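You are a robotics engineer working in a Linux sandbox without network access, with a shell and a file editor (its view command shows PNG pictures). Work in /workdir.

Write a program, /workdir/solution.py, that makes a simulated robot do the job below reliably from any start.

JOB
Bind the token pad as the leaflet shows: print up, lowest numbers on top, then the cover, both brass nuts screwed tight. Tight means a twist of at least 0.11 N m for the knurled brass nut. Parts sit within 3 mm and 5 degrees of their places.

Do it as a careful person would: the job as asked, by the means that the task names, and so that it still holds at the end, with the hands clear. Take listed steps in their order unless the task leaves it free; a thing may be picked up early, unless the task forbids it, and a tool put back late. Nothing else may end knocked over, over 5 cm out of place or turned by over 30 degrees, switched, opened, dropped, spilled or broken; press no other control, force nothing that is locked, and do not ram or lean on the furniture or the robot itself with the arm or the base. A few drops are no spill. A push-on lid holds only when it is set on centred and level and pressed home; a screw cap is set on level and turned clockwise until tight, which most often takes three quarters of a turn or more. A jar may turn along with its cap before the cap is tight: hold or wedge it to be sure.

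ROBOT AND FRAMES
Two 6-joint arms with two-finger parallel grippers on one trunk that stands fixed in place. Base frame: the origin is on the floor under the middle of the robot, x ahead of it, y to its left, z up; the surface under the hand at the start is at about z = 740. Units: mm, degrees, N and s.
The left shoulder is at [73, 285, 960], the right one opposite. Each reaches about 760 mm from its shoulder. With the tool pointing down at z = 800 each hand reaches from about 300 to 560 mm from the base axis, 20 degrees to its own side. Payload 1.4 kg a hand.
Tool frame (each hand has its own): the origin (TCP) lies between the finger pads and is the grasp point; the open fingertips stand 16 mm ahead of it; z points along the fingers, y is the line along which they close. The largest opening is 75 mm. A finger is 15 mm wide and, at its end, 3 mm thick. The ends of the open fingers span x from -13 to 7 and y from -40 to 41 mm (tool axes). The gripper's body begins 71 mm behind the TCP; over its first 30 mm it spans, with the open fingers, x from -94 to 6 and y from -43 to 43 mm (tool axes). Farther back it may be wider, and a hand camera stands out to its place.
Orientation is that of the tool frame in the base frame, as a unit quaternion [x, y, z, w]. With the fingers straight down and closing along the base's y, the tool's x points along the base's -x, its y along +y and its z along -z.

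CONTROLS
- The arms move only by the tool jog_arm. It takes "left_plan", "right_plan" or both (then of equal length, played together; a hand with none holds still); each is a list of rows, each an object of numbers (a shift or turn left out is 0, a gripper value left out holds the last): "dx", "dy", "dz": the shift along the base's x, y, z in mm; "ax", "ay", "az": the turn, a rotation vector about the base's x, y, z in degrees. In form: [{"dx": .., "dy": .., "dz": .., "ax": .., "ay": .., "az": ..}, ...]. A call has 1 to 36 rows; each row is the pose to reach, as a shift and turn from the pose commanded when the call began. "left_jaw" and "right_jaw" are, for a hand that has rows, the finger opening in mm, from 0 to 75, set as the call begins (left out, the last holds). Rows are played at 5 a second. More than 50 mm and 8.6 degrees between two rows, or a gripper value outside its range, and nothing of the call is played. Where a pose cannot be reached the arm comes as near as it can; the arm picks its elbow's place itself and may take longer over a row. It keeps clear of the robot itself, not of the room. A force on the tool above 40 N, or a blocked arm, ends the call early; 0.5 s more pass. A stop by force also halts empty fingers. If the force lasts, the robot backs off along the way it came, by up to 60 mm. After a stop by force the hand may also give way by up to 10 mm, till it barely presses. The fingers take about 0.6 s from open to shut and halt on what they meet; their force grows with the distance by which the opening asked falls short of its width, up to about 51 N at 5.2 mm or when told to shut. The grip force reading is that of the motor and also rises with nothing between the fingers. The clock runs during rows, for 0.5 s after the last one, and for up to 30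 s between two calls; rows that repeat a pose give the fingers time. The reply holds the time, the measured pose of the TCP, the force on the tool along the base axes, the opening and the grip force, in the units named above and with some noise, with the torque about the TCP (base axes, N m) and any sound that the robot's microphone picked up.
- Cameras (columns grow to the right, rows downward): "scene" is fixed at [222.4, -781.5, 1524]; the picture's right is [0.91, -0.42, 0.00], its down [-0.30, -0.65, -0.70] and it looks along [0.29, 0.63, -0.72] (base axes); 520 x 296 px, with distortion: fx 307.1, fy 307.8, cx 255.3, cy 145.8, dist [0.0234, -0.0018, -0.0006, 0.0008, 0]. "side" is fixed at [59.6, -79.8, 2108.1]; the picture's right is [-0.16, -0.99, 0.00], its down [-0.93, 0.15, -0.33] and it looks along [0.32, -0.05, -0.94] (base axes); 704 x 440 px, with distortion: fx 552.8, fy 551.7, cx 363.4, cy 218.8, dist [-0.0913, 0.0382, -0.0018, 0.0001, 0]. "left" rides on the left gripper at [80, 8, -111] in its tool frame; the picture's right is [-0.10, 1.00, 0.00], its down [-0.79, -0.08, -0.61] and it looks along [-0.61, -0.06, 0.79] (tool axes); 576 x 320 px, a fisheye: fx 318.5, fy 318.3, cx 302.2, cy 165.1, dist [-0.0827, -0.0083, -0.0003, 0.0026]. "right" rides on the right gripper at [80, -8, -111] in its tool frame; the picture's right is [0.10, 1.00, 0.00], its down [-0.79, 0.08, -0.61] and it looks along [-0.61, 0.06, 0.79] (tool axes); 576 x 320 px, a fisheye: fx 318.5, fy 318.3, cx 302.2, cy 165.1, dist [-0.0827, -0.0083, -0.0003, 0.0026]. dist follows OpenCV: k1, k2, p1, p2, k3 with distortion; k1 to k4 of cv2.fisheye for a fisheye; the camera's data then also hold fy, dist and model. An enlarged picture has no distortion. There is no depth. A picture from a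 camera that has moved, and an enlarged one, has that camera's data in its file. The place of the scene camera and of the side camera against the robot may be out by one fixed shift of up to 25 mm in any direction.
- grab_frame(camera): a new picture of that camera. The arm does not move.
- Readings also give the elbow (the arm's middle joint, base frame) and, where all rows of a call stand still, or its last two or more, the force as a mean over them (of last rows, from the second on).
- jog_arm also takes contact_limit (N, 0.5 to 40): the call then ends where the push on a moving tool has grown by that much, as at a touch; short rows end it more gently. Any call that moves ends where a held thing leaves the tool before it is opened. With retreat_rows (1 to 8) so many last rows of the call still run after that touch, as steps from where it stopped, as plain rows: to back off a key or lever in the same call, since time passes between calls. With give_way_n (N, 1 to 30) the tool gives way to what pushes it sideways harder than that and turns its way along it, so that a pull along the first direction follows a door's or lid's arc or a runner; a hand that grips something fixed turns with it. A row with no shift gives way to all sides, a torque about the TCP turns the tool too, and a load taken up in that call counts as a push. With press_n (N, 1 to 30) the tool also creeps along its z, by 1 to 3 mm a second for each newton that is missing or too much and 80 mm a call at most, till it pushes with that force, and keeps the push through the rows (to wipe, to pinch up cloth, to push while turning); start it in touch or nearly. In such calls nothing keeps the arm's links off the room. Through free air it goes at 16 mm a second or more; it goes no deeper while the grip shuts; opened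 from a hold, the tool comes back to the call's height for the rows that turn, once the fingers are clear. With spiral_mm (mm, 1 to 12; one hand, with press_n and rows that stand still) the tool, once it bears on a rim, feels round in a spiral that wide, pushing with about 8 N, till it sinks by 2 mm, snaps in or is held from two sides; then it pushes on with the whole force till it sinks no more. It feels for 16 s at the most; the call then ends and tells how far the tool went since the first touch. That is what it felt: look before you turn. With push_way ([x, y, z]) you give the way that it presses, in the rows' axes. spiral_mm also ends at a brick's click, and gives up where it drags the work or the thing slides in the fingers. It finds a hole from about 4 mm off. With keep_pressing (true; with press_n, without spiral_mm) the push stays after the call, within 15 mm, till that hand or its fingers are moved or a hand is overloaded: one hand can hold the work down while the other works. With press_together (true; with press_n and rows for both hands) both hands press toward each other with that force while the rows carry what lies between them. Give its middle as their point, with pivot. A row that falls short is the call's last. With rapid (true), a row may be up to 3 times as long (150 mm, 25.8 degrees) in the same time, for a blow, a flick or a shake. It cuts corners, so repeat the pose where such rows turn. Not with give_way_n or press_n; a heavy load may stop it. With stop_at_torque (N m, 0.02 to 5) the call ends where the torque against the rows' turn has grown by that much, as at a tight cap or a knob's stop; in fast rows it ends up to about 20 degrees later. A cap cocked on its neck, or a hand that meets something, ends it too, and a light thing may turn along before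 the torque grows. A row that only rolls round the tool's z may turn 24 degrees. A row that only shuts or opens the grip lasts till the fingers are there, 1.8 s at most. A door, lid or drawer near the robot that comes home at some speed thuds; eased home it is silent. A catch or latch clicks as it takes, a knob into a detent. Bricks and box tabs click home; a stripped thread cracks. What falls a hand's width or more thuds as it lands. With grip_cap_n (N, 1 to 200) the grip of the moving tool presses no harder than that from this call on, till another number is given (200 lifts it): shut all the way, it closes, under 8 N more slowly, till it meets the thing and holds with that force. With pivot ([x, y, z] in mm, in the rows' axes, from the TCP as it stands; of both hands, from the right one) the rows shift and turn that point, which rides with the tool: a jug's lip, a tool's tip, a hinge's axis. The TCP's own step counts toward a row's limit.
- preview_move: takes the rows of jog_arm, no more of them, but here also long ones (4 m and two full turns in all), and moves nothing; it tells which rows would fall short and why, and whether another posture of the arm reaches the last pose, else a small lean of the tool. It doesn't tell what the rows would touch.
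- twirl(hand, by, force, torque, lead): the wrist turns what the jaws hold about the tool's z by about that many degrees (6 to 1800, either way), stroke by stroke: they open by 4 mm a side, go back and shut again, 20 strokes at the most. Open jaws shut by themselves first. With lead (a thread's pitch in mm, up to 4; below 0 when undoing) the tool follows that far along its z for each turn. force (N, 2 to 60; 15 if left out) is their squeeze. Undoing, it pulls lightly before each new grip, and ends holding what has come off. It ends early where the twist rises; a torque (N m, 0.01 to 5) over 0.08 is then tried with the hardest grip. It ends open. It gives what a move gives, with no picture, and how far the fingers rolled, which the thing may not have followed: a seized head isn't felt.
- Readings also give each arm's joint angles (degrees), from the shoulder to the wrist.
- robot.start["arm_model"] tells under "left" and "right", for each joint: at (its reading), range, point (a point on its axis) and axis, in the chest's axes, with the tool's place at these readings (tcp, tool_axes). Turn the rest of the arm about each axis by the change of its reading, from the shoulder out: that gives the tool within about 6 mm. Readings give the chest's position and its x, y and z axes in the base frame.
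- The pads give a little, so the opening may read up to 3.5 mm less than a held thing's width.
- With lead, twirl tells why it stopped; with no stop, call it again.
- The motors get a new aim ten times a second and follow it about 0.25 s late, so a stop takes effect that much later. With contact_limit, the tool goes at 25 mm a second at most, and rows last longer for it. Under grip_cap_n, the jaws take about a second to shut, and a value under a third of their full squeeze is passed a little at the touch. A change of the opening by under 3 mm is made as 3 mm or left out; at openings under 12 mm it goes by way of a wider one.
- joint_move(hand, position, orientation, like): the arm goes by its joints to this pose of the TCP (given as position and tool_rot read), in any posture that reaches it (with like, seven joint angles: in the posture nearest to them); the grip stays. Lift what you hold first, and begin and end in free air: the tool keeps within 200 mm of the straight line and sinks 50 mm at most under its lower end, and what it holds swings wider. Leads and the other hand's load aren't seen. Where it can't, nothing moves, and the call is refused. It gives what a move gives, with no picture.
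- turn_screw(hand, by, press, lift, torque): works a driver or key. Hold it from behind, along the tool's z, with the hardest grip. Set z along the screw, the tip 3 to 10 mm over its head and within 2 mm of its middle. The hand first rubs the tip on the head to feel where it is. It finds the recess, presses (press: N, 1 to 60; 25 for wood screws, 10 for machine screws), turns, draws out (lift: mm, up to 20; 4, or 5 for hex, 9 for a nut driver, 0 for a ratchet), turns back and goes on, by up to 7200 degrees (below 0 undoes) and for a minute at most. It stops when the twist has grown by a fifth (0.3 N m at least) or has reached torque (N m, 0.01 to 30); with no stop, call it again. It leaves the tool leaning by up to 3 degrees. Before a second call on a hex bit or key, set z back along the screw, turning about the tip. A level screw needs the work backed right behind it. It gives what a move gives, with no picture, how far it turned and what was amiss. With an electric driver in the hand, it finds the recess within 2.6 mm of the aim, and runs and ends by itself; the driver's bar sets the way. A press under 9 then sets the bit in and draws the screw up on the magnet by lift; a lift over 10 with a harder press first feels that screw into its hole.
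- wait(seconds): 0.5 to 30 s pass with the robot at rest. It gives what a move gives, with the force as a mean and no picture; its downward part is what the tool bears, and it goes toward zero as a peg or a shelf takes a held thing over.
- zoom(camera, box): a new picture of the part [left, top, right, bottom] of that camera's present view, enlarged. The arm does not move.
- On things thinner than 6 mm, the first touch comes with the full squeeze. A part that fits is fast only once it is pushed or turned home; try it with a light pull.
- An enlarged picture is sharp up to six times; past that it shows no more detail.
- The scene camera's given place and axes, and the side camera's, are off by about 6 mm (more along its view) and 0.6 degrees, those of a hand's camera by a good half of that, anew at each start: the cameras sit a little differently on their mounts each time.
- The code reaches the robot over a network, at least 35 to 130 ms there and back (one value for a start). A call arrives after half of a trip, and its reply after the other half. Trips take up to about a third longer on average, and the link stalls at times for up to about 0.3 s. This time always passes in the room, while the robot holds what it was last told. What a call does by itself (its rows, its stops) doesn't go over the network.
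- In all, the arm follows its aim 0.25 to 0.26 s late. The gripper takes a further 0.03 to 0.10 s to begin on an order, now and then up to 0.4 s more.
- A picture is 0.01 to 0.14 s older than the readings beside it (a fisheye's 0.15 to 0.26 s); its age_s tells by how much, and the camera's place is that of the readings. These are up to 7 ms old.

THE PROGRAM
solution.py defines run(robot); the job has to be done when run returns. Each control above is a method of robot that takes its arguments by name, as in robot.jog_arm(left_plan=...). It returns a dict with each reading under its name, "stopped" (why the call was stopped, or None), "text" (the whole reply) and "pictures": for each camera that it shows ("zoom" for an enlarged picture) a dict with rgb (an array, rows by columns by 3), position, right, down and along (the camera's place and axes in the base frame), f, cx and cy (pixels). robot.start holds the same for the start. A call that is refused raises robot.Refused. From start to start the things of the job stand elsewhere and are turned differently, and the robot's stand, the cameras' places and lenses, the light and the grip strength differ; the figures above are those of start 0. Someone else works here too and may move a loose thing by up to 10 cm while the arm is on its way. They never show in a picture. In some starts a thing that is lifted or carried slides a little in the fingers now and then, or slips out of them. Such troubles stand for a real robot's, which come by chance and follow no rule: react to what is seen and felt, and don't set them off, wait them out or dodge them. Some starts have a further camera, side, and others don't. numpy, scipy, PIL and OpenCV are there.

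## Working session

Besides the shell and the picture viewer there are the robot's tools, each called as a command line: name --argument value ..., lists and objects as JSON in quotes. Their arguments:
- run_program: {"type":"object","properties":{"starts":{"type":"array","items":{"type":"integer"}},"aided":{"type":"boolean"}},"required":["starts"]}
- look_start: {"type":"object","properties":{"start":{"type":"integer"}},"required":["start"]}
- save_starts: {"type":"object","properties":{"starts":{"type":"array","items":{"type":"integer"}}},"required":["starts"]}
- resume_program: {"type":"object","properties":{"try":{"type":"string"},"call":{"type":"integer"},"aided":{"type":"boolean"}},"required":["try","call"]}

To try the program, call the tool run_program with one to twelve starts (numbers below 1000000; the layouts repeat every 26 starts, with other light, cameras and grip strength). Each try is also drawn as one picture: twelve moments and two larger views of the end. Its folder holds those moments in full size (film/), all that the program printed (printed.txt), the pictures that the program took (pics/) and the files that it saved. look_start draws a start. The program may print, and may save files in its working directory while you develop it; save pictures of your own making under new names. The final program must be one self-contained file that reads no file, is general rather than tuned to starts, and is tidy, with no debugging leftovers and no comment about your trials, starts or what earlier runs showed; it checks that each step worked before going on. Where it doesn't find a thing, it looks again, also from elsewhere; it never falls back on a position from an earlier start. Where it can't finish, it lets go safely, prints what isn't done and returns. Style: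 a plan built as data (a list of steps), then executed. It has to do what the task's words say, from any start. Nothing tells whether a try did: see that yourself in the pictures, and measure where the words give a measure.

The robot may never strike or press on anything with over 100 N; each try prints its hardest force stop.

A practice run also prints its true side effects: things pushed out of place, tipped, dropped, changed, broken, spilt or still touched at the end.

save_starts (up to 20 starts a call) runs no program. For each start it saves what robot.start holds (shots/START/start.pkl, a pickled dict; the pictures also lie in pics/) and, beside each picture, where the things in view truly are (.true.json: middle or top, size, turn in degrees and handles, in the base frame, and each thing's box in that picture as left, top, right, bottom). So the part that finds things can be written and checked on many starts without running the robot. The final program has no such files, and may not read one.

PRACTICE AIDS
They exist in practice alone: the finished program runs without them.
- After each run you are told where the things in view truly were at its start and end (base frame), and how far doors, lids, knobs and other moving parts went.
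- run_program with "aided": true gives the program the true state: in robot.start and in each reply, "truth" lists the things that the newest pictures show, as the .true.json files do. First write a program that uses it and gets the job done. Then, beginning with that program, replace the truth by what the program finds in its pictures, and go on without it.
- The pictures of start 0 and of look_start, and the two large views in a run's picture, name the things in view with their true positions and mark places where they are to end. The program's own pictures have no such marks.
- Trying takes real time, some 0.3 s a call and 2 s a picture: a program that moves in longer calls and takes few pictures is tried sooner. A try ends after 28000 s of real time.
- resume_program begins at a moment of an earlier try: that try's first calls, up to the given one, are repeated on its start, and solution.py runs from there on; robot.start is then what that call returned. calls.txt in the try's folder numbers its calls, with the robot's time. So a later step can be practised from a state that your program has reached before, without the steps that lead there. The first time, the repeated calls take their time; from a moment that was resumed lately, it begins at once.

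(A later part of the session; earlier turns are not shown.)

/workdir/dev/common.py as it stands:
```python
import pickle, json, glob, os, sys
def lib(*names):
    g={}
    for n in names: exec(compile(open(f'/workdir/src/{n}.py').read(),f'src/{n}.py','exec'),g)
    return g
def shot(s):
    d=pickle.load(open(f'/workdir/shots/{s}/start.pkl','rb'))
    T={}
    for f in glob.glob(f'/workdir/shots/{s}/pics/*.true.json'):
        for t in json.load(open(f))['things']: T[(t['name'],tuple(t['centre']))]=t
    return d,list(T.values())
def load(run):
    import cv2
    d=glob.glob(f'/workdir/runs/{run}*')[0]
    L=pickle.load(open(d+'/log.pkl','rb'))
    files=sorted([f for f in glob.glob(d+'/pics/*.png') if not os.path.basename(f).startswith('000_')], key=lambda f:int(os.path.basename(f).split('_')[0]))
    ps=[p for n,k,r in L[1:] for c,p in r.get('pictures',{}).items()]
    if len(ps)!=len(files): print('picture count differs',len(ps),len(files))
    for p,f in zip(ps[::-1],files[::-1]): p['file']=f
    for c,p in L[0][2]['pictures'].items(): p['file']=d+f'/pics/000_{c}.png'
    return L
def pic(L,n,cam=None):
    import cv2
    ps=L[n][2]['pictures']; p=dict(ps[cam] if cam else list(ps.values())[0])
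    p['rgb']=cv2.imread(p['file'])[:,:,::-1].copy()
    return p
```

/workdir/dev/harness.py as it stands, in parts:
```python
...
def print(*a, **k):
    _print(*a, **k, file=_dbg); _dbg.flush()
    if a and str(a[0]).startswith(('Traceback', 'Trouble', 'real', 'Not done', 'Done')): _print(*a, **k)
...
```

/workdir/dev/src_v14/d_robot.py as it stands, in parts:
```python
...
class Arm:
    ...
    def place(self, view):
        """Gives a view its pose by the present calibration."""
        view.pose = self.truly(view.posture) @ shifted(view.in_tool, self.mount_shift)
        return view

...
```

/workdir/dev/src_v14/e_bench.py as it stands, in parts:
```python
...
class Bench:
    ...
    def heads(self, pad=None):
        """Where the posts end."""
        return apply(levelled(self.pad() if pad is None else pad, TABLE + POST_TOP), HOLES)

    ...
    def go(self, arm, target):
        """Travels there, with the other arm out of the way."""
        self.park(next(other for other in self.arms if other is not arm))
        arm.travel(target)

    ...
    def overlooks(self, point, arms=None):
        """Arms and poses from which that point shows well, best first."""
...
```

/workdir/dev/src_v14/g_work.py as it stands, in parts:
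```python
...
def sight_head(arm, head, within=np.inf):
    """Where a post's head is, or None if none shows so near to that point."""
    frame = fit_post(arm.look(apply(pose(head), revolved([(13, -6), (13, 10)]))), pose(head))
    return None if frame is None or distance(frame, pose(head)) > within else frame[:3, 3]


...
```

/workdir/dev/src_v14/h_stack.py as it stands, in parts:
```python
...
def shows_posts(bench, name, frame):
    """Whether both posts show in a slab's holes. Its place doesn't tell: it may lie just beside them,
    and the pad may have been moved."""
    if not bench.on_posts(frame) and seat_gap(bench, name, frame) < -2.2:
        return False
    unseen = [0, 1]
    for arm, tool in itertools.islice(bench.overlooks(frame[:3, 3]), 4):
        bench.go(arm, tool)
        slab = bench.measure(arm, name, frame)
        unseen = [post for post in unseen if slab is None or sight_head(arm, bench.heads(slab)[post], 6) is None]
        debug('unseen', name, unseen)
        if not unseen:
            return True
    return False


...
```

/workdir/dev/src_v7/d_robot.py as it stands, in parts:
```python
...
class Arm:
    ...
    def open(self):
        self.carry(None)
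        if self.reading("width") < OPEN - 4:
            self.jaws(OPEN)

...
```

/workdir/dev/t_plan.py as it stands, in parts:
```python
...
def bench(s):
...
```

```bash
cd /workdir && d=runs/095_start1009; awk '$1+0>=380 && $1+0<=420' $d/dbg.txt | cut -c1-200; echo; cat > /tmp/s.py <<'E'
import glob,re,sys
# all shows_posts calls with on_posts False, and their scores
for d in sorted(glob.glob('/workdir/runs/0[6-9]*/dbg.txt')):
    L=open(d).read().split('\n')
    for i,l in enumerate(L):
        if ' seat ' in l and l.endswith('False'):
            out=[]
            for m in L[i+1:i+25]:
                if ' seat ' in m or ' move ' in m or 'Trouble' in m or 'CHECKPOINT' in m: break
                if ' round ' in m: out.append(re.search(r'score (\S+)',m).group(1))
                if ' unseen ' in m: out.append(m.split(' ',3)[3])
            if any('[' in o for o in out): print(d.split('/')[-2],l[:70],out)
E
python3 /tmp/s.py | cut -c1-200 | tail -50
```

```text
380 fit pink True [1.   1.   0.68 0.57 1.   1.  ] [357.03 130.4  869.66] 63.63 tilt 1.42 []
380 inhand [-0.25 -0.16 -0.18  0.02  0.02  0.11]
381 round [419.04  45.7  795.  ] tilt 0.0 score 0.8 found 0.68 err 0.045
382 round [465.09 139.   795.  ] tilt 0.0 score 0.92 found 1.0 err 0.074
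382 posts 104.04484964964757 [-0.19  1.99  0.08]
385 round [465.66 138.72 795.08] tilt 0.0 score 0.93 found 1.0 err 0.036
385 close [ 0.6 -0.3 -0. ] [31.02 -9.37  1.6 ] [-0.4  -0.03 -0.92]
386 settle True [-0.73 -0.58 -0.83 -0.66 -0.61 -0.83]
390 DROP pink [-24. -11.  16.] -> [-22. -16.  39.] yaw -1 tilt 0
394 fit pink False [0.25 0.   0.98 0.   0.19 0.19] [471.38  43.13 762.55] -116.11 tilt 2.53 [6.   0.11 0.16]
394 fit pink False [0.12 0.25 0.89 0.16 0.12 0.19] [461.25  55.49 790.08] -114.5 tilt 12.27 [20.    0.33  0.13]
394 fit pink False [0.25 0.25 0.11 0.89 0.   0.12] [460.89  59.49 782.75] 62.79 tilt 9.41 [20.    0.42  0.15]
394 fit pink False [0.12 0.25 0.89 0.16 0.12 0.19] [461.35  55.47 789.92] -114.57 tilt 12.2 [20.    0.33  0.13]
394 fit pink False [0.12 0.25 0.91 0.18 0.06 0.  ] [462.93  55.31 787.51] -115.62 tilt 11.32 [20.    0.31  0.13]
394 fit pink True [0.17 0.17 0.95 0.84 0.38 0.06] [486.91  57.82 746.08] 63.14 tilt 23.13 [20.    0.08  0.15]
394 fit pink False [0.12 0.25 0.91 0.23 0.06 0.  ] [462.94  55.31 787.47] -115.64 tilt 11.3 [20.    0.33  0.13]
394 fit pink False [0.04 0.12 0.98 0.02 0.12 0.06] [477.09  60.84 756.94] 63.13 tilt 59.11 [20.    0.24  0.16]
394 fit pink False [0.08 0.04 0.16 0.98 0.   0.12] [464.57  61.99 772.84] -117.05 tilt 70.73 [20.    0.08  0.15]
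396 fit pink False [0.21 0.   0.95 0.   0.25 0.25] [469.7   44.98 765.91] -115.79 tilt 2.39 [6.   0.03 0.16]
396 fit pink False [0.12 0.25 0.91 0.18 0.06 0.12] [463.01  55.33 787.36] -115.55 tilt 11.32 [20.    0.28  0.13]
396 fit pink False [0.17 0.12 0.98 0.   0.12 0.31] [465.16  57.12 783.69] 63.79 tilt 16.1 [20.    0.06  0.14]
396 fit pink False [0.17 0.25 0.91 0.23 0.06 0.12] [463.78  55.33 786.12] -116.12 tilt 10.72 [20.    0.31  0.13]
396 fit pink False [0.17 0.25 0.91 0.18 0.06 0.12] [463.91  55.29 785.98] -116.16 tilt 10.8 [20.    0.31  0.13]
396 fit pink False [0.33 0.17 0.05 0.86 0.12 0.19] [485.22  57.9  751.09] 59.9 tilt 12.57 [20.    0.08  0.15]
396 fit pink False [0.17 0.25 0.91 0.25 0.06 0.19] [463.96  55.33 785.84] -116.26 tilt 10.59 [20.    0.31  0.13]
396 fit pink False [0.12 0.04 0.95 0.02 0.62 0.12] [481.55  58.43 750.74] 64.51 tilt 51.23 [20.    0.25  0.15]
396 fit pink False [0.04 0.04 0.25 0.98 0.   0.06] [459.21  63.74 781.52] -117.9 tilt 74.11 [20.    0.1   0.15]
399 fit pink True [0.92 1.   0.91 1.   0.88 1.  ] [463.05  57.72 783.5 ] 63.08 tilt 0.1 [6.   0.61 0.15]
399 cal left pink False [153.91  89.31  33.35  -0.32  -0.47 -77.08] 80077.6
399 cal left pink True [-0.   -0.   33.5  -0.02 -0.1   0.  ] 2144.2
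399 seat pink [-0.25 -0.2 ] 0.1004492207048089 False
400 travel miss [-1.47  0.62 -5.12  0.03  0.8   0.13]
403 fit pink True [1.   0.12 0.95 0.05 0.06 0.  ] [467.29  56.09 781.61] -119.56 tilt 10.01 [6.   0.08 0.14]
403 fit pink True [1.   0.12 0.95 0.09 0.06 0.06] [467.44  56.03 781.55] -119.64 tilt 10.34 [20.    0.22  0.14]
403 fit pink True [1.   0.12 0.95 0.09 0.06 0.06] [467.44  56.05 781.57] -119.64 tilt 10.36 [20.    0.25  0.14]
403 fit pink True [1.   0.12 0.95 0.09 0.06 0.  ] [467.44  56.04 781.56] -119.64 tilt 10.36 [20.    0.22  0.14]
403 fit pink True [1.   0.12 0.95 0.14 0.06 0.  ] [467.47  56.01 781.52] -119.65 tilt 10.4 [20.    0.22  0.14]
403 fit pink True [1.   0.12 0.95 0.11 0.06 0.  ] [467.49  55.99 781.49] -119.66 tilt 10.42 [20.    0.22  0.14]
403 fit pink True [1.   0.12 0.95 0.09 0.06 0.  ] [467.45  56.03 781.54] -119.65 tilt 10.36 [20.    0.22  0.14]
403 fit pink False [0.12 0.04 0.98 0.   0.12 0.25] [459.53  58.07 784.35] 66.85 tilt 59.55 [20.    0.06  0.16]
403 fit pink True [0.08 0.04 0.98 0.52 0.06 0.06] [455.88  61.42 786.56] 63.07 tilt 70.18 [20.    0.42  0.14]
403 unseen pink [0, 1]
407 fit pink True [0.88 1.   0.84 1.   0.81 1.  ] [463.55  57.38 783.95] 63.07 tilt 0.19 [6.   0.64 0.14]
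407 cal left pink False [154.44  89.07  33.64  -0.39  -0.7  -77.15] 77425.2
407 cal left pink True [-0.   -0.01 33.95 -0.06 -0.18 -0.  ] 1902.5
408 round [419.92  45.01 795.  ] tilt 0.0 score 0.56 found 1.0 err 0.052
409 round [474.74 112.66 795.  ] tilt 0.0 score 0.49 found 0.96 err 0.063
409 unseen pink [0]
411 travel miss [-2.65  0.03 -6.07  0.05  0.6  -0.04]
414 fit pink True [0.92 1.   1.   1.   1.   1.  ] [462.46  56.63 783.84] 63.04 tilt 0.18 [6.   0.61 0.14]
414 cal left pink False [153.08  88.1   33.12  -0.83  -0.35 -77.01] 75665.3
414 cal left pink True [ 0.   -0.01 33.84 -0.16 -0.07  0.  ] 1862.2
415 round [422.83  16.61 795.  ] tilt 0.0 score 0.53 found 1.0 err 0.069
415 unseen pink []
416 CHECKPOINT pink5 416
419 fit cover True [1.   0.33 0.93 1.   1.   1.  ] [603.58  36.3  757.33] -102.87 tilt 0.44 [6.   1.   0.11]
419 seat cover [-29.13 -29.37] 0.4374863456651251 False
419 move cover False right 81 grip [26.36 -0.   11.26] 180 45 to [340.  90. 743.] -120 stance 0

089_start125 414 seat cover [1.69 1.45] 1.5271185401751868 False ['0.94', '0.95', '[0, 1]', '0.9', '0.93', '[0, 1]', '0.98', '0.95', '[0, 1]', '0.95', '0.93', '[0, 1]']
095_start1001 522 seat cover [0.04 0.55] 0.2884971619912322 False ['0.9', '0.39', '[0, 1]', '0.81', '[0, 1]', '[0, 1]', '0.9', '0.59', '[0, 1]']
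095_start1002 226 seat green [0.23 0.2 ] 0.36684580640936915 False ['0.92', '0.95', '[0, 1]', '0.89', '[0, 1]', '0.76', '0.85', '[0, 1]', '0.9', '0.86', '[0, 1]']
095_start1002 464 seat pink [ 0.13 -0.3 ] 0.3543762999924761 False ['[0, 1]', '0.45', '0.55', '[0]', '0.53', '[0]']
095_start1003 449 seat pink [0.38 0.57] 0.14529012857157547 False ['0.71', '0.71', '[0, 1]', '0.76', '0.76', '[0, 1]', '0.75', '0.7', '[0, 1]', '0.79', '0.83']
095_start1003 537 seat pink [0.46 0.81] 0.1927058498817754 False ['0.63', '0.64', '[0, 1]', '0.77', '0.76', '[0, 1]']
095_start1004 414 seat pink [0.26 0.17] 0.2880660957020352 False ['0.69', '0.77', '[0, 1]', '0.52', '0.67', '[0, 1]']
095_start1005 224 seat green [ 0.12 -0.05] 0.36062284998857913 False ['0.91', '0.94', '[0, 1]', '0.9', '[0, 1]', '0.91', '[0, 1]', '0.91', '0.9', '[0, 1]']
095_start1006 265 seat green [-0.05 -0.24] 0.11354637359689862 False ['0.81', '[0, 1]', '[0, 1]', '0.48', '[0, 1]', '0.82', '[0, 1]']
095_start1006 487 seat pink [0.18 0.35] 0.13059082273210848 False ['0.59', '0.68', '[0, 1]', '0.77', '0.76', '[0, 1]']
095_start1006 663 seat cover [0.57 0.21] 0.23605189406194815 False ['[0, 1]', '[0, 1]', '[0, 1]', '0.72', '[0, 1]']
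095_start1008 771 seat cover [-0.19  1.08] 1.5683628902107936 False ['[0, 1]', '0.79', '[0, 1]', '[0, 1]', '0.89', '0.91', '[0, 1]']
095_start1009 399 seat pink [-0.25 -0.2 ] 0.1004492207048089 False ['[0, 1]', '0.56', '0.49', '[0]', '0.53', '[]']
095_start1009 612 seat cover [ 0.36 -1.  ] 2.077042549315344 False ['0.96', '0.97', '[]']
095_start1010 494 seat pink [ 0.2 -0.1] 0.19689380239228269 False ['[0, 1]', '0.66', '[0, 1]', '0.67', '0.66', '[0, 1]', '0.65', '0.78', '[0, 1]']
095_start1010 718 seat cover [0.71 0.89] 0.9317325481199514 False ['0.94', '0.96', '[0, 1]', '0.9', '0.9']
095_start1010 766 seat cover [-0.12  0.23] 0.8864982211591667 False ['0.94', '0.95', '[0, 1]', '0.89', '0.91', '[0, 1]', '0.88', '0.89', '[0, 1]', '0.94', '0.95']
```

```bash
cd /workdir && python3 - <<'E'
from dev.sub import sub
sub('src/h_stack.py',
('''    """Whether both posts show in a slab's holes. Its place doesn't tell: it may lie just beside them,
    and the pad may have been moved."""''','''    """Whether both posts show in a slab's holes, and neither at its former place. The slab's place alone
    doesn't tell: it may lie just beside them, and the pad may have been moved."""'''),
('''    unseen = [0, 1]
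    for arm, tool in itertools.islice(bench.overlooks(frame[:3, 3]), 4):
        bench.go(arm, tool)
''','''    unseen, former = [0, 1], bench.heads()[np.linalg.norm(bench.heads() - bench.heads(frame), axis=1) > 12]
    for arm, tool in itertools.islice(bench.overlooks(frame[:3, 3]), 4):
        bench.go(arm, tool)
        if any(sight_head(arm, head, 6) is not None for head in former):
            return False
'''))
E
d=runs/095_start1005; grep -n -E "DROP|Trouble|CHECK| move | slide |seat|stop" $d/dbg.txt | cut -c1-190 | sed -n '/yellow4/,$p' | head -70
```

```text
348:364 CHECKPOINT yellow4 364
351:367 seat pink [-33.14 -33.11] 0.4151017901672568 False
352:367 move pink True right 34 grip [-0.99  0.    8.96] 180 8 to [401.37 -88.89 783.7 ] 159 stance 0
361:Trouble: the pink slipped from the right hand
365:385 seat pink [-33.6  -33.79] 0.47962924744015834 False
366:385 move pink True right 0 grip [0. 0. 8.] 180 0 to [401.37 -88.89 783.7 ] 159 stance 0
383:410 DROP pink [-3.  3.  1.] -> [-5. -4. 51.] yaw 0 tilt 27
384:Trouble: the pink slipped from the right hand
396:414 seat pink [18.71 18.76] 27.167220033665245 True
397:414 move pink False right 7 grip [0. 0. 8.] 180 0 to [ 370. -210.  750.] 160 stance 27
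414:436 move pink True right 0 grip [0. 0. 8.] 180 0 to [400.61 -88.65 783.7 ] 159 stance 0
431:461 DROP pink [17. 60.  9.] -> [19. 60.  5.] yaw 0 tilt 0
432:Trouble: the pink slipped from the right hand
436:465 seat pink [-33.63 -33.59] 0.30505016250090955 False
437:465 move pink False left 143 grip [61.11  0.57  9.15] 27 10 to [310.  90. 750.] -40 stance 0
453:492 move pink True right 10 grip [0. 0. 8.] 180 0 to [400.7  -88.52 783.7 ] 159 stance 0
459:Trouble: the fingers don't get down beside the pink
482:514 seat pink [-34.35 -33.5 ] 0.7757930950136632 False
483:514 move pink True right 32 grip [22.02 -0.    9.31] 180 16 to [400.7  -88.52 783.7 ] 159 stance 0
491:525 STOPPED stopped in row 19 (right hand): the force on the tool passed its limit at 42 N (the readings are from after the stop); the commanded pose is now the measured one
497:530 STOPPED stopped in row 9 (right hand): the force on the tool passed its limit at 40 N (the readings are from after the stop); the commanded pose is now the measured one
501:Trouble: the fingers don't get down beside the pink
524:546 seat pink [-34.27 -33.35] 0.9564858917020145 False
525:546 move pink True right 49 grip [0. 0. 8.] 180 0 to [400.7  -88.52 783.7 ] 159 stance 0
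531:Trouble: the fingers don't get down beside the pink
554:568 seat pink [-34.05 -33.45] 0.4640530876817802 False
555:568 move pink True right 70 grip [22.02 -0.    9.31] 180 16 to [400.7  -88.52 783.7 ] 159 stance 0
561:Trouble: the fingers don't get down beside the pink
584:590 seat pink [-33.87 -33.49] 0.3556009181622639 False
585:590 move pink False left 25 grip [0. 0. 8.] 360 0 to [280.  90. 750.] -80 stance 0
591:Trouble: the fingers don't get down beside the pink
604:605 seat pink [-48.28 -44.31] 19.59379246657374 False
605:605 move pink False left 33 grip [-40.   0.   8.] 360 0 to [400.  30. 750.] -40 stance 20
629:615 STOPPED stopped in row 2 (left hand): the force on the tool passed its limit at 49 N (the readings are from after the stop); the commanded pose is now the measured one
648:625 STOPPED stopped in row 3 (left hand): the force on the tool passed its limit at 47 N (the readings are from after the stop); the commanded pose is now the measured one
650:Trouble: the fingers don't get down beside the pink
654:633 seat pink [-33.18 -33.26] 0.13521829560564871 False
655:633 move pink False left 34 grip [-60.   0.   8.] 360 0 to [400.  30. 750.] -40 stance 0
666:Trouble: the pink slipped from the left hand
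670:654 seat pink [-33.63 -33.88] 0.24953725961666162 False
671:654 move pink True right 0 grip [0. 0. 8.] 180 0 to [400.7  -88.52 783.7 ] 159 stance 0
691:Trouble: the posts can't be seen past the hand
704:716 slide yellow left 126 grip [ 20. -14.  16.] 0 by [100.   0.   0.] [83.82 64.82]
713:Trouble: the left hand doesn't get to where it should
714:722 CHECKPOINT hands8 722
```

```bash
cd /workdir && d=runs/095_start1005; sed -n 437,503p $d/dbg.txt | grep -v -E " cal |fit .* False" | cut -c1-170; cd dev && python3 v2.py 095_start1005 3 0.6 1.3 465 484-516
```

```text
465 move pink False left 143 grip [61.11  0.57  9.15] 27 10 to [310.  90. 750.] -40 stance 0
470 fit pink True [1. 1. 1. 1. 1. 1.] [ 360.76 -137.02  749.47] 159.06 tilt 0.49 [6.   0.72 0.12]
473 fit pink True [1.   1.   1.   1.   1.   0.94] [ 361.15 -137.12  749.62] 159.02 tilt 0.42 [6.   0.61 0.13]
474 settle True [-1.47 -0.57 -0.48]
475 at grasp [-0.76  0.2   0.14 -0.09 -0.17 -0.15] [-1.2 -0.1  0.3]
476 shut [-0.64 -1.37 -1.39 -0.07 -0.05 -0.49] 55.8 17.0
485 lowered [-0.56  1.66  0.56  0.54 -0.1   0.01] [0.  1.3 1.2]
486 sink 2.5 [-0.29 -0.2  -0.2 ] [-0.7  2.6  2.1]
487 sink 2.5 [ 0.11 -0.1  -0.29] [-1.   3.1  2.4]
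492 fit pink True [1.   1.   1.   0.86 1.   1.  ] [259.5   80.36 750.47] -95.63 tilt 0.21 [6.   0.67 0.11]
492 move pink True right 10 grip [0. 0. 8.] 180 0 to [400.7  -88.52 783.7 ] 159 stance 0
496 fit pink True [1.   1.   1.   0.89 1.   1.  ] [260.53  78.07 749.2 ] -95.7 tilt 0.74 [6.   0.61 0.14]
499 fit pink True [1.   1.   1.   0.84 1.   1.  ] [260.56  78.21 748.79] -95.71 tilt 0.93 [6.   0.58 0.14]
500 at grasp [-0.93  1.61 31.34  0.6   0.85  0.03] [ 1.1  4.7 19.2]
Trouble: the fingers don't get down beside the pink
509 fit pink True [0.08 1.   1.   0.25 0.12 0.06] [268.73  76.75 749.  ] -96.97 tilt 24.32 [20.    0.53  0.11]
509 fit pink True [0.08 1.   1.   0.23 0.12 0.06] [270.86  76.04 743.9 ] -96.96 tilt 23.64 [20.    0.33  0.12]
509 fit pink True [0.04 1.   1.   0.18 0.06 0.19] [268.29  76.93 750.43] -96.99 tilt 24.91 [20.    0.53  0.12]
509 fit pink True [0.08 1.   1.   0.23 0.12 0.06] [270.92  76.02 743.78] -96.96 tilt 23.65 [20.    0.33  0.12]
509 fit pink True [0.96 0.12 0.98 0.16 0.25 0.12] [267.33  74.63 726.49] 82.27 tilt 59.3 [20.    0.22  0.13]
509 fit pink True [0.04 1.   1.   0.18 0.06 0.  ] [270.45  76.21 745.22] -96.99 tilt 24.17 [20.    0.42  0.12]
509 fit pink True [0.04 1.   1.   0.18 0.   0.19] [268.24  76.93 750.38] -96.98 tilt 24.72 [20.    0.5   0.12]
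509 fit pink True [1.   0.04 0.93 0.09 0.25 0.25] [253.54  79.49 762.04] 82.38 tilt 68.91 [20.    0.28  0.11]
511 fit pink True [0.04 1.   1.   0.23 0.   0.06] [269.17  76.71 748.68] -97.02 tilt 25.08 [20.    0.44  0.12]
511 fit pink True [0.08 1.   1.   0.23 0.   0.06] [270.62  76.14 744.35] -96.99 tilt 23.61 [20.    0.31  0.12]
511 fit pink True [0.08 1.   1.   0.55 0.06 0.06] [268.16  77.12 751.84] -97.04 tilt 26.24 [20.    0.56  0.12]
511 fit pink True [0.08 1.   1.   0.16 0.06 0.  ] [271.4   75.9  742.69] -96.96 tilt 23.6 [20.    0.31  0.12]
511 fit pink True [0.04 1.   1.   0.34 0.   0.12] [270.27  76.33 745.89] -97.0 tilt 24.57 [20.    0.36  0.12]
511 fit pink True [0.08 1.   1.   0.48 0.06 0.06] [268.14  77.12 751.85] -97.04 tilt 26.22 [20.    0.53  0.12]
511 fit pink True [1.   0.   0.93 0.05 0.25 0.25] [253.03  79.6  762.27] 82.39 tilt 70.0 [20.    0.25  0.11]
514 fit pink True [0.79 1.   1.   1.   1.   1.  ] [260.74  77.33 749.42] -95.61 tilt 0.88 [6.   0.67 0.12]
514 seat pink [-34.35 -33.5 ] 0.7757930950136632 False
514 move pink True right 32 grip [22.02 -0.    9.31] 180 16 to [400.7  -88.52 783.7 ] 159 stance 0
518 fit pink True [1.   0.96 1.   0.84 1.   1.  ] [260.95  78.74 749.57] -95.72 tilt 0.45 [6.   0.61 0.13]
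521 fit pink True [1.   0.79 1.   0.84 1.   1.  ] [259.88  78.75 749.23] -95.68 tilt 0.26 [6.   0.64 0.14]
522 settle True [ 2.63  6.08 19.15]
523 settle True [ 0.61  7.87 18.27]
524 settle True [-0.77  7.   12.96]
525 STOPPED stopped in row 19 (right hand): the force on the tool passed its limit at 42 N (the readings are from after the stop); the commanded pose is now the measured 
525 settle True [-2.16  8.29 20.92]
526 settle True [ 1.35  9.35 20.53]
527 settle True [ 0.37  9.58 18.05]
528 settle True [-0.57  9.34 14.65]
529 settle True [-0.98 10.   12.16]
530 STOPPED stopped in row 9 (right hand): the force on the tool passed its limit at 40 N (the readings are from after the stop); the commanded pose is now the measured o
530 settle True [-2.59 11.66 22.14]
531 settle True [ 2.24 11.5  20.42]
532 at grasp [ 0.94 11.92 29.19  2.77  0.7   0.07] [-0.6 -4.9 28.6]
Trouble: the fingers don't get down beside the pink
541 fit pink True [0.08 1.   1.   0.18 0.   0.  ] [270.48  76.14 747.89] -97.84 tilt 24.64 [20.    0.47  0.12]
```

View /workdir/dev/t.png

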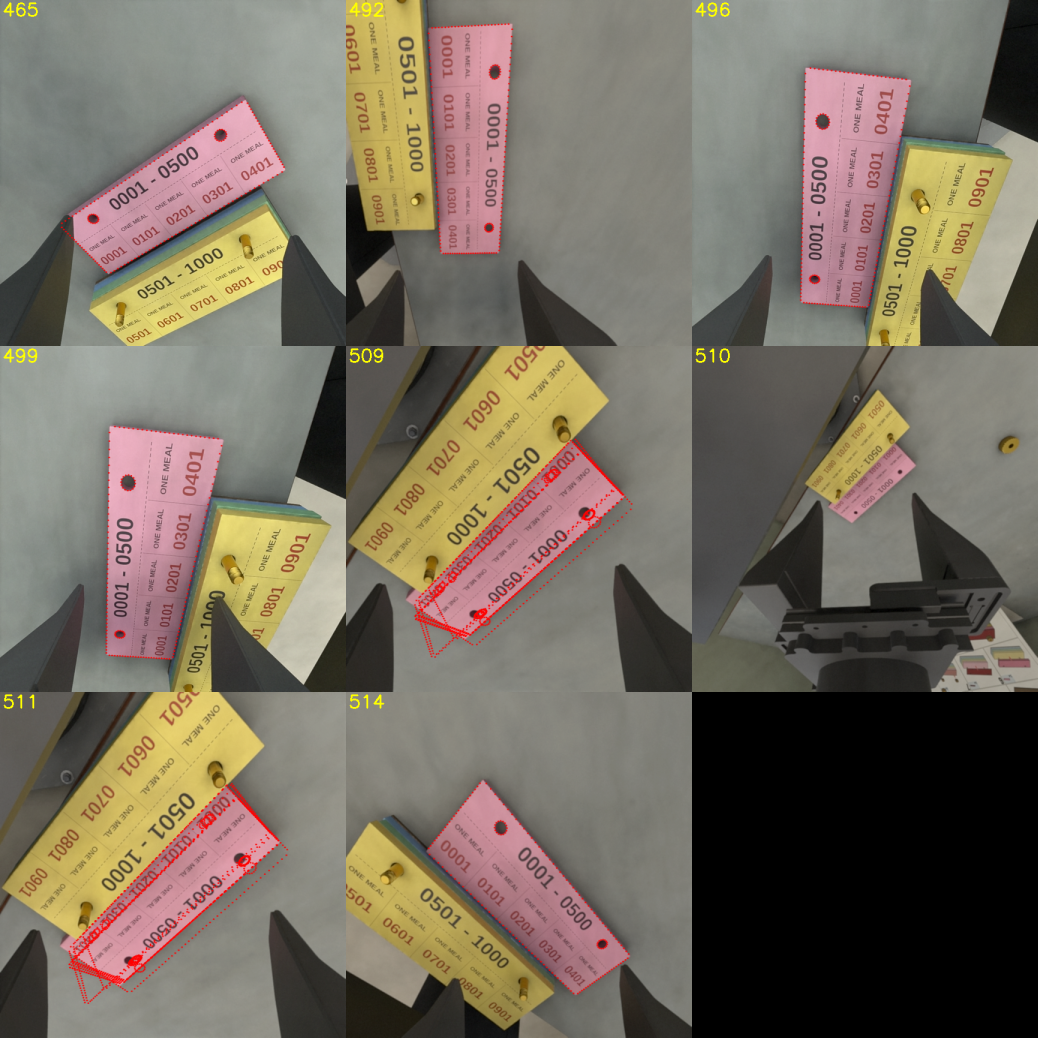

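```bash
cd /workdir && d=runs/095_start1005; awk '$1+0>=474 && $1+0<=490' $d/dbg.txt | cut -c1-150; cd dev && python3 v2.py 095_start1005 3 0.6 1.3 466-484; cat ../src/d_robot.py | sed -n '130,385p'
```

```text
474 settle True [-1.47 -0.57 -0.48]
475 at grasp [-0.76  0.2   0.14 -0.09 -0.17 -0.15] [-1.2 -0.1  0.3]
476 shut [-0.64 -1.37 -1.39 -0.07 -0.05 -0.49] 55.8 17.0
480 fit pink False [0.96 0.   0.07 0.55 0.   0.12] [ 374.29 -126.31  819.08] 171.52 tilt 12.46 []
483 fit pink False [0.42 0.   0.05 0.52 0.   0.12] [278.26  69.72 833.74] -108.08 tilt 14.55 []
485 lowered [-0.56  1.66  0.56  0.54 -0.1   0.01] [0.  1.3 1.2]
486 sink 2.5 [-0.29 -0.2  -0.2 ] [-0.7  2.6  2.1]
487 sink 2.5 [ 0.11 -0.1  -0.29] [-1.   3.1  2.4]
    def posture(self):
        return self.kinematics.solve(self.read_pose())

    def errors(self):
        return self.calibration.state[self.calibration.slots[self.hand]]

    @staticmethod
    def bends(posture, errors):
        bends = errors[:6] + np.sin(np.radians(posture)) * np.pad(errors[6:10], 1)
        bends[..., 1:4] = np.cumsum(bends[..., 1:4], -1)
        return bends

    def bent(self, posture, errors):
        return self.kinematics.forward(posture + self.bends(posture, errors)) @ pose(rot=from_rotvec(errors[15:]))

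    def foot(self, errors):
        """The tilt and shift of the whole arm that make up for its joints' errors at one place."""
        tilt = pose(self.kinematics.base, from_rotvec([*errors[13:15], 0])) @ pose(-self.kinematics.base)
        miss = self.kinematics.forward(self.zeroed) - tilt @ self.bent(self.zeroed, errors)
        return shifted(tilt, errors[10:13] + miss[:3, 3])

    def granted(self, posture, motion):
        """As much of a motion of the foot as the arm gets in this posture."""
        share = ELBOW_SHARE / np.maximum(self.kinematics.elbow_need(posture, motion), ELBOW_SHARE)
        return np.eye(4) + share[..., None, None] * (motion - np.eye(4))

    def truly(self, posture, errors=None):
        """Where the tool is while the motors read this posture."""
        errors = self.errors() if errors is None else errors
        return self.granted(posture, self.foot(errors)) @ self.bent(posture, errors)

    def posture_for(self, frames, rounds=6):
        """What the motors read while the tool is at these poses."""
        errors = self.errors()
        frames = frames @ pose(rot=from_rotvec(-errors[15:]))
        part = whole = inverse(self.foot(errors))
        for _ in range(rounds):
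            true = self.kinematics.solve(part @ frames)
            posture = true - self.bends(true - self.bends(true, errors), errors)
            part, before = self.granted(posture, whole), part
            if np.allclose(part, before, atol=0.05):
                break
        return posture

    def as_read(self, frame):
        """The pose that the readings give while the tool is at this one."""
        posture = self.posture_for(frame)
        return shifted(self.kinematics.forward(posture), frame[:3, 3] - self.truly(posture)[:3, 3])

    def margin(self, frames):
        """How well the arm keeps from its limits at these poses, and the hand from the robot's stand.
        Where the arm gets only a part of its zeroing, it counts as near a limit."""
        beyond, posture = np.maximum(apply(frames, BULGES)[..., ::2] - STAND_EDGE, 0), self.posture_for(frames, 3)
        room = (np.linalg.norm(beyond, axis=-1) - BULGE_RADII).min(-1)
        spare = ELBOW_SHARE - self.kinematics.elbow_need(posture, self.foot(self.errors()))
        return np.min([self.kinematics.margin(posture), room / 2, np.maximum(14 + 4 * spare, 6)], 0)

    def tool(self):
        return self.truly(self.posture())

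    def eye(self):
        return apply(self.tool(), self.lens.pose[:3, 3] + self.mount_shift)

    def azimuth(self, point):
        offset = np.asarray(point)[:2] - self.kinematics.base[:2]
        return np.degrees(np.arctan2(offset[1], offset[0]))

    def radius(self, point):
        return np.linalg.norm((point - self.kinematics.base)[:2])

    def radial(self, azimuth, radius, height, pitch):
        """A tool pose in the arm's own plane; azimuths count toward the other arm."""
        yaw = -self.side * azimuth
        return pointing((self.kinematics.base + radius * heading(yaw)) * [1, 1, 0] + height * UP, yaw, pitch)

    def raised(self, frames, extra=0.0):
        """The poses, lifted till the hand and its load are above all that stands on the table."""
        points = np.vstack([*gripper_hulls(OPEN), CAMERA_HULL, self.load])
        lowest = apply(frames, points)[..., 2].min(-1)
        return shifted(frames, np.maximum(self.floor + extra - lowest, 0)[..., None] * UP)

    # ---- motion

    def play(self, frames, jaw=None, **options):
        """Goes through the poses, a row each; what the tool trails its command by is made up for."""
        path = [self.tool()]
        for frame in frames:
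            last, step = path[-1], difference(frame, path[-1])
            count = int(max(np.linalg.norm(step[:3]) / 46, np.linalg.norm(step[3:]) / 8)) + 1
            path += [between(last, frame, (i + 1) / count) for i in range(count)]
        if jaw is not None:
            options[f"{self.hand}_jaw"] = float(jaw)
        for first in range(1, len(path), 36):
            start = self.as_read(self.tool())
            rows = [dict(zip(ROW_KEYS, difference(self.as_read(frame), start).round(3).tolist()))
                    for frame in path[first:first + 36]]
            reply = self.link.call("jog_arm", **{f"{self.hand}_plan": rows}, **options)
            if "out of reach" in reply["text"]:
                debug('SHORT', [l for l in reply["text"].splitlines() if "out of reach" in l])
            if self.part and not self.has_hold():
                raise Trouble(f"the {self.part} slipped from the {self.hand} hand")
            if reply["stopped"]:
                debug('STOPPED', reply["stopped"])
                self.pushed = 0.0
                return reply["stopped"]
        return None

    def straight(self, target, step=15.0, **options):
        start = self.tool()
        change = difference(target, start)
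        count = int(min(np.ceil(max(np.linalg.norm(change[:3]) / step, np.linalg.norm(change[3:]) / 5, 1)), 34))
        return self.play([between(start, target, (i + 1) / count) for i in range(count)] + [target], **options)

    def reach(self, target, step, tolerance):
        """Goes straight to a pose, and adds what the joints' friction has swallowed."""
        for _ in range(3):
            self.straight(target, step)
            if distance(self.tool(), target) < tolerance:
                return

    def push(self, depth):
        """Keeps the command that far below the tool, which then bears down with about 0.9 N a millimetre."""
        if abs(depth - self.pushed) > 1:
            shift, self.pushed = (self.pushed - depth) * UP, depth
            self.straight(shifted(self.tool(), shift), 4)

    def jaws(self, opening, **options):
        """Sets the fingers and waits for them; gives the opening that they reached."""
        if self.play([self.tool()] * 6, opening, **options):
            self.play([self.tool()] * 6, opening, **options)
        return float(self.reading("width"))

    def release(self):
        self.carry(None)
        if self.reading("width") < OPEN - 4:
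            self.jaws(OPEN)

    def backed_off(self, target, lift):
        """A pose from which every joint comes to the target from its usual side, taking up its play."""
        return self.truly(self.posture_for(shifted(target, lift * UP)) + [2.0, 0, 0, 0, 1.8, 1.8])

    def rise(self):
        target = self.raised(self.tool(), 4)
        if target[2, 3] > self.tool()[2, 3] + 8:
            if self.margin(target) < -3:
                target = shifted(target, -15 * heading(self.azimuth(target[:3, 3])))
            self.straight(target)

    def travel(self, target):
        """Goes by the joints to a pose, above all that stands on the table."""
        if self.margin(target) < -2:
            raise Trouble(f"the {self.hand} hand can't reach that far")
        near = self.backed_off(target, 18 if self.margin(shifted(target, 18 * UP)) > 2 else 0)
        for _ in range(4):
            self.rise()
            start, end = self.posture(), self.posture_for(near)
            path = np.array([self.truly(start + share * (end - start)) for share in np.linspace(0, 1, 161)])
            path = self.raised(path, -4)
            rows = np.cumsum([0] + [max(np.linalg.norm(step[:3]) / 40, np.linalg.norm(step[3:]) / 7)
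                                    for step in map(difference, path[1:], path)])
            shares = np.linspace(0, 1, int(1.3 * rows[-1]) + 3)[1:]
            eased = shares - 0.3 * np.sin(2 * np.pi * shares) / (2 * np.pi)
            frames = [*path[np.searchsorted(rows, eased * rows[-1]).clip(0, 160)], *approach(near, target, 4)]
            stopped = self.play(frames)
            miss = difference(self.tool(), target)
            if not stopped and np.linalg.norm(miss[:3]) < 12 and np.linalg.norm(miss[3:]) < 3 and miss[2] > -5:
                return
            debug('travel miss', miss)
        raise Trouble(f"the {self.hand} hand doesn't get to where it should")

    def settle(self, target, points, tolerance, tries=10):
        """Comes down to a pose again and again, till these points of the tool frame are near enough.
        The joints stick and slip, so each time they start well back and arrive from the same side."""
        swing = True
        for attempt in range(tries):
            tool = self.tool()
            aim = target if swing else shifted(tool, 0.7 * (apply(target, points) - apply(tool, points)).mean(0))
            above, aside = shifted(aim, 26 * UP), self.backed_off(aim, 26)
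            frames = [between(tool, above, 0.4), between(tool, above, 0.8), above]
            if swing:
                frames += [aside, *approach(aside, shifted(aim, 8 * UP), 3), above]
            self.play(frames + approach(above, aim, 7))
            miss = apply(self.tool(), points) - apply(target, points)
            debug('settle', swing, miss.ravel())
            allowed = tolerance * (1 + attempt / tries)
            if np.linalg.norm(miss[:, :2], axis=1).max() < allowed and abs(miss[:, 2].mean()) < 1.0 + allowed:
                return
            overshot = -miss.mean(0) @ heading(self.posture()[0] + 90)
            turned = difference(self.tool(), target)[3:]
            swing = overshot > 0.7 * allowed or abs(turned[2]) > 0.7 * allowed or np.linalg.norm(turned) > 0.9

    # ---- the camera

    def hold_still(self):
        for _ in range(4):
            if self.link.still:
                return
            before = self.read_pose()
            self.link.call("wait", seconds=0.5)
            self.link.still = distance(before, self.read_pose()) < 0.6

    def look(self, points=None, at_load=False):
        """An enlarged picture of these points, or else a wide one."""
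        self.hold_still()
        tool, middle, half = self.tool(), np.zeros(2), 0.95
        if points is not None:
            local = apply(inverse(tool @ shifted(self.lens.pose, self.mount_shift)), points)
            flat = np.clip(local[:, :2] / np.maximum(local[:, 2:], 20), -1.3, 1.3)
            middle = (flat.min(0) + flat.max(0)) / 2
            middle[1] = np.clip(middle[1], -0.52, 0.5)
            half = np.clip(abs(flat - middle).max() + 0.03, 0.1, half)
        ends = self.lens.project(apply(self.lens.pose, [[*(middle + [side * half, 0]), 1] for side in (-1, 1)]))
        height, width = self.lens.rgb.shape[:2]
        left = int(np.clip(ends[0, 0], 0, width - 50))
        right = int(np.clip(ends[1, 0], left + 48, width - 1))
        row = int(np.clip(ends[:, 1].mean(), 11, height - 12))
        view = View(self.link.call("zoom", camera=self.hand, box=[left, row - 10, right, row + 10])["pictures"]["zoom"])
        view.posture, view.in_tool = self.posture(), inverse(self.read_pose()) @ view.pose
        hulls = gripper_hulls(float(self.reading("width"))) + ([self.load] if len(self.load) and not at_load else [])
        self.cast = read_colours(self.place(view), self.cast, [apply(tool, hull) for hull in hulls]).cast
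        debug_view(self, view, hulls)
        return view

    def place(self, view):
        """Gives a view its pose by the present calibration."""
        view.pose = self.truly(view.posture) @ shifted(view.in_tool, self.mount_shift)
        return view

    def sight_fingertips(self):
        """How far the camera sits from its given place, by where the open fingertips show; None if unclear."""
        tips = np.array([(FINGERTIP + [0, self.reading("width") / 2, 0]) * [1, side, 1] for side in (-1, 1)])
        tool = self.tool()
        view = self.look(apply(tool, tips * [1, 1.7, 1]))
        pixels = [fingertip(view, tool @ pose(tip)) for tip in tips]
        if any(pixel is None for pixel in pixels):
            return None
        rays = np.array([view.ray(pixel) for pixel in pixels]) @ tool[:3, :3]
        across = np.eye(3) - rays[:, :, None] * rays[:, None]
        eye, misfit = np.linalg.lstsq(np.vstack(across), (across @ tips[:, :, None]).ravel(), rcond=None)[:2]
        debug('tips', self.hand, eye - view.in_tool[:3, 3], misfit)
        return eye - view.in_tool[:3, 3] if misfit[0] < 0.6 else None

    def calibrate_camera(self):
        shifts = []
        for azimuth, radius in itertools.product((25, 40, 10, 32), (330, 380, 290)):
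            self.travel(self.radial(azimuth, radius, 900, 0))
            shift = self.sight_fingertips()
            if shift is None:
                continue
            agreeing = [other for other in shifts if np.linalg.norm(other - shift) < 0.8]
            shifts.append(shift)
            self.mount_shift = np.mean(agreeing + [shift], 0) if agreeing else np.median(shifts, 0)
            if agreeing:
                return
        if not shifts:
            raise Trouble(f"the {self.hand} camera doesn't make out its fingertips")
```

View /workdir/dev/t.png

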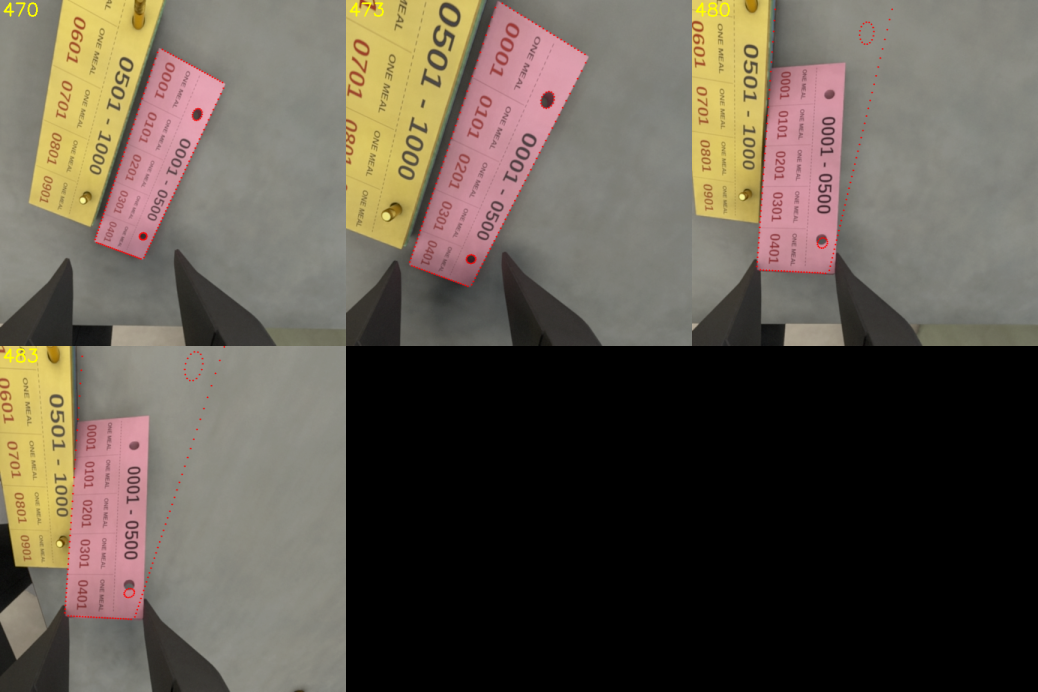

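```bash
cd /workdir && cat > /tmp/s.py <<'E'
import glob,re,sys,collections
import numpy as np
R=collections.defaultdict(list)
for d in sorted(glob.glob('/workdir/runs/0[5-9]*/dbg.txt')):
    L=open(d).read().split('\n')
    for i,l in enumerate(L):
        m=re.search(r' move (\w+) (\w+) \w+ \d+ grip \[\s*(\S+).*?\] (\S+) (\S+) to',l)
        if not m or m.group(1)=='nut': continue
        res=None
        for k in L[i+1:i+60]:
            if ' move ' in k: break
            if ' shut ' in k: res='shut'
            elif res=='shut' and 'Trouble' in k: res='T'; break
            elif res=='shut' and ' fit ' in k and k.endswith('[]'):
                res=('ok' if float(re.search(r'tilt (\S+)',k).group(1))<8 else 'tilted') if ' True ' in k else 'unfit'; break
        st=re.search(r'stance (\d+)',l)
        if res and res!='shut' and (not st or int(st.group(1))<3):
            R[('wad' if m.group(1) not in('cover','board') else m.group(1),round(abs(float(m.group(3)))/20)*20,abs((int(m.group(4))+90)%180-90))].append((res,d.split('/')[-2],l.split()[0]))
for k in sorted(R): print(k,dict(collections.Counter(r[0] for r in R[k])),[r[1:] for r in R[k] if r[0] in('unfit','tilted')][:4])
E
python3 /tmp/s.py | cut -c1-220; sed -n '95,128p' src/d_robot.py
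```

```text
('board', 0, 0) {'ok': 49, 'T': 2} []
('board', 20, 0) {'ok': 4} []
('cover', 0, 0) {'ok': 115, 'tilted': 4, 'T': 5} [('056_start49', '875'), ('095_start1003', '772'), ('095_start1003', '803'), ('095_start1004', '786')]
('cover', 0, 14) {'ok': 10} []
('cover', 0, 23) {'unfit': 2} [('064_start69', '312'), ('089_start121', '393')]
('cover', 0, 27) {'ok': 2} []
('cover', 20, 0) {'ok': 5} []
('cover', 20, 14) {'ok': 4} []
('cover', 40, 0) {'ok': 8} []
('cover', 40, 14) {'ok': 4} []
('cover', 40, 27) {'ok': 4, 'unfit': 1, 'T': 1} [('089_start119', '418')]
('cover', 60, 0) {'ok': 21, 'tilted': 1} [('095_start1001', '632')]
('cover', 60, 14) {'tilted': 1, 'ok': 11, 'unfit': 2, 'T': 1} [('053_start48', '643'), ('070_start92', '416'), ('095_start1001', '614')]
('cover', 60, 27) {'tilted': 1, 'T': 4, 'ok': 2} [('053_start48', '723')]
('wad', 0, 0) {'T': 13, 'tilted': 3, 'ok': 407} [('052_start40', '10'), ('053_start48', '216'), ('053_start48', '431')]
('wad', 0, 14) {'ok': 7} []
('wad', 0, 23) {'ok': 3} []
('wad', 0, 26) {'tilted': 1} [('095_start1008', '505')]
('wad', 0, 27) {'ok': 10} []
('wad', 20, 0) {'ok': 76, 'T': 3} []
('wad', 20, 1) {'ok': 1} []
('wad', 20, 27) {'ok': 5} []
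('wad', 40, 0) {'ok': 19, 'tilted': 2} [('095_start1003', '471'), ('095_start1004', '436')]
('wad', 40, 4) {'ok': 1} []
('wad', 40, 27) {'ok': 1} []
('wad', 60, 0) {'ok': 10, 'T': 1, 'unfit': 1} [('095_start1002', '482')]
('wad', 60, 14) {'ok': 3} []
('wad', 60, 27) {'T': 1, 'ok': 6, 'unfit': 2} [('095_start1005', '465'), ('095_start1007', '405')]
        return reply


class Arm:
    """One arm with its camera. Poses are true ones, as far as the calibration knows them."""

    def __init__(self, link, hand, calibration):
        start = link.robot.start
        self.link, self.hand, self.calibration = link, hand, calibration
        self.side = 1 if hand == "left" else -1
        self.kinematics = Kinematics(start["arm_model"][hand], np.array(start["chest position"]))
        self.zeroed = self.kinematics.solve(pointing(self.kinematics.base * [1, 1, 0] + ZEROED_AT, 0))
        self.lens = View(start["pictures"][hand])
        self.lens.pose = inverse(self.read_pose()) @ self.lens.pose
        self.mount_shift, self.cast, self.pushed = np.zeros(3), None, 0.0
        self.carry(None)

    def carry(self, name, held=None):
        """Notes what the hand holds, and its frame in the tool's."""
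        self.part, self.held = name, held
        self.floor = TABLE + 34 if name == "board" else SAFE
        self.load = np.zeros((0, 3)) if name is None else apply(held, body_of(name))

    def has_hold(self):
        lean = np.arcsin(abs(self.held[1, 2]))
        expected = 2 * NUT_RADIUS if self.part == "nut" else WIDTH * np.cos(lean) + THICKNESS[self.part] * np.sin(lean)
        excess = self.reading("width") - expected
        return -5 < excess < (1 if self.part == "nut" else 9) and self.reading("grip_force") > 4

    def reading(self, name):
        return np.array(self.link.readings[f"{self.hand}_{name}"], float)

    def read_pose(self):
        return pose(self.reading("position"), Rotation.from_quat(self.reading("tool_rot")).as_matrix())
```

```bash
cd /workdir && cat >> /tmp/s.py <<'E'
print()
for k in [('cover',60,27),('wad',60,27)]: print(k,R[k])
E
python3 /tmp/s.py | tail -2; d=runs/095_start1007; grep -n -E "DROP|Trouble|CHECK| move | slide |nudge|STOP|stance |on post" $d/dbg.txt | cut -c1-150 | sed -n '/cover6/,$p' | grep -v "stance [0-9.]* 0$" | head -80
```

```text
('cover', 60, 27) [('tilted', '053_start48', '723'), ('T', '056_start40', '799'), ('T', '056_start40', '814'), ('ok', '056_start40', '829'), ('ok', '089_start125', '436'), ('T', '095_start1004', '635'), ('T', '095_start1010', '739')]
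('wad', 60, 27) [('T', '053_start49', '369'), ('ok', '053_start51', '181'), ('ok', '064_start63', '101'), ('ok', '070_start89', '98'), ('ok', '083_start110', '265'), ('ok', '089_start124', '125'), ('unfit', '095_start1005', '465'), ('unfit', '095_start1007', '405'), ('ok', '095_start1008', '124')]
637:730 CHECKPOINT cover6 730
640:737 stance 0.76 0.67
642:737 move nut True left 43 grip [0.  0.  8.5] 280 0 to [404.64  38.79 806.  ] 140 stance 0
658:762 DROP nut [-9. -2. 14.] -> [255. -21.   5.] yaw -117 tilt 0
659:762 DROP nut [-9. -2. 14.] -> [-70.  14.  57.] yaw -76 tilt 90
660:Trouble: the nut slipped from the left hand
663:768 stance 0.52 0.54
664:768 on post 0 [-8.81 -5.75 36.51]
665:771 stance 0.32 0.37
666:775 stance 0.5 0.59
668:777 stance 0.5 0.56
670:777 move nut True left 149 grip [0.  0.  8.5] 240 0 to [404.14  38.41 806.  ] 180 stance 0
671:780 stance 0.53 0.68
673:781 stance 0.55 0.68
675:Trouble: the nut isn't where it was
678:786 stance 0.48 0.51
679:786 on post 0 [-8.24 -5.38 35.03]
680:789 stance 0.3 0.34
681:793 stance 0.52 0.61
683:795 stance 0.5 0.57
685:795 move nut True left 149 grip [0.  0.  8.5] 240 0 to [404.29  38.72 806.  ] 180 stance 0
686:798 stance 0.53 0.68
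688:799 stance 0.55 0.67
690:Trouble: the nut isn't where it was
693:804 stance 0.49 0.52
694:804 on post 0 [-8.29 -5.54 34.88]
695:807 stance 0.33 0.38
696:812 stance 0.49 0.58
698:813 stance 0.51 0.56
700:815 stance 0.49 0.55
702:815 move nut True left 149 grip [0.  0.  8.5] 240 0 to [404.05  38.9  806.  ] 180 stance 0
703:818 stance 0.52 0.69
705:819 stance 0.55 0.67
707:Trouble: the nut isn't where it was
711:825 stance 0.46 0.49
712:825 on post 0 [-8.36 -5.68 34.89]
713:828 stance 0.32 0.36
714:832 stance 0.49 0.58
716:833 stance 0.5 0.56
718:833 move nut True left 150 grip [0.  0.  8.5] 120 0 to [404.51  38.56 806.  ] -60 stance 0
719:836 stance 0.54 0.61
721:839 stance 0.51 0.62
723:Trouble: the nut isn't where it was
726:845 stance 0.47 0.5
727:845 on post 0 [-8.16 -5.2  36.06]
728:848 stance 0.53 0.57
730:849 stance 0.48 0.56
732:849 move nut True left 182 grip [0.  0.  8.5] 180 0 to [404.11  38.91 806.  ] -120 stance 0
733:852 stance 0.6 0.72
735:853 stance 0.53 0.64
737:Trouble: the nut isn't where it was
740:858 stance 0.43 0.46
741:858 on post 0 [-8.24 -5.41 35.39]
742:861 stance 0.51 0.56
744:862 stance 0.49 0.57
746:862 move nut True left 180 grip [0.  0.  8.5] 240 0 to [404.09  38.98 806.  ] 180 stance 0
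747:865 stance 0.61 0.74
749:866 stance 0.53 0.63
751:Trouble: the nut isn't where it was
754:871 stance 0.47 0.5
755:871 on post 0 [-8.26 -5.48 35.34]
756:875 stance 0.1 0.1
757:879 stance 0.57 0.63
759:880 stance 0.51 0.57
761:885 stance 0.49 0.56
765:887 move nut True left 29 grip [0.  0.  8.5] 100 0 to [404.39  38.76 806.  ] -40 stance 0
781:913 DROP nut [-34.   2.  16.] -> [-30.  38.   5.] yaw -166 tilt 180
782:913 DROP nut [-34.   2.  16.] -> [-70.  14.  57.] yaw -76 tilt 90
783:Trouble: the nut slipped from the left hand
786:919 stance 0.51 0.53
787:919 on post 0 [-8.76 -5.69 36.55]
792:Trouble: no hand gets at the nut where it lies
795:928 stance 0.49 0.52
796:928 on post 0 [-8.86 -5.93 35.76]
799:Trouble: no hand gets at the nut where it lies
802:936 stance 0.49 0.52
803:936 on post 0 [-8.35 -5.71 35.06]
806:Trouble: no hand gets at the nut where it lies
809:944 stance 0.45 0.47
810:944 on post 0 [-8.23 -5.42 35.16]
```

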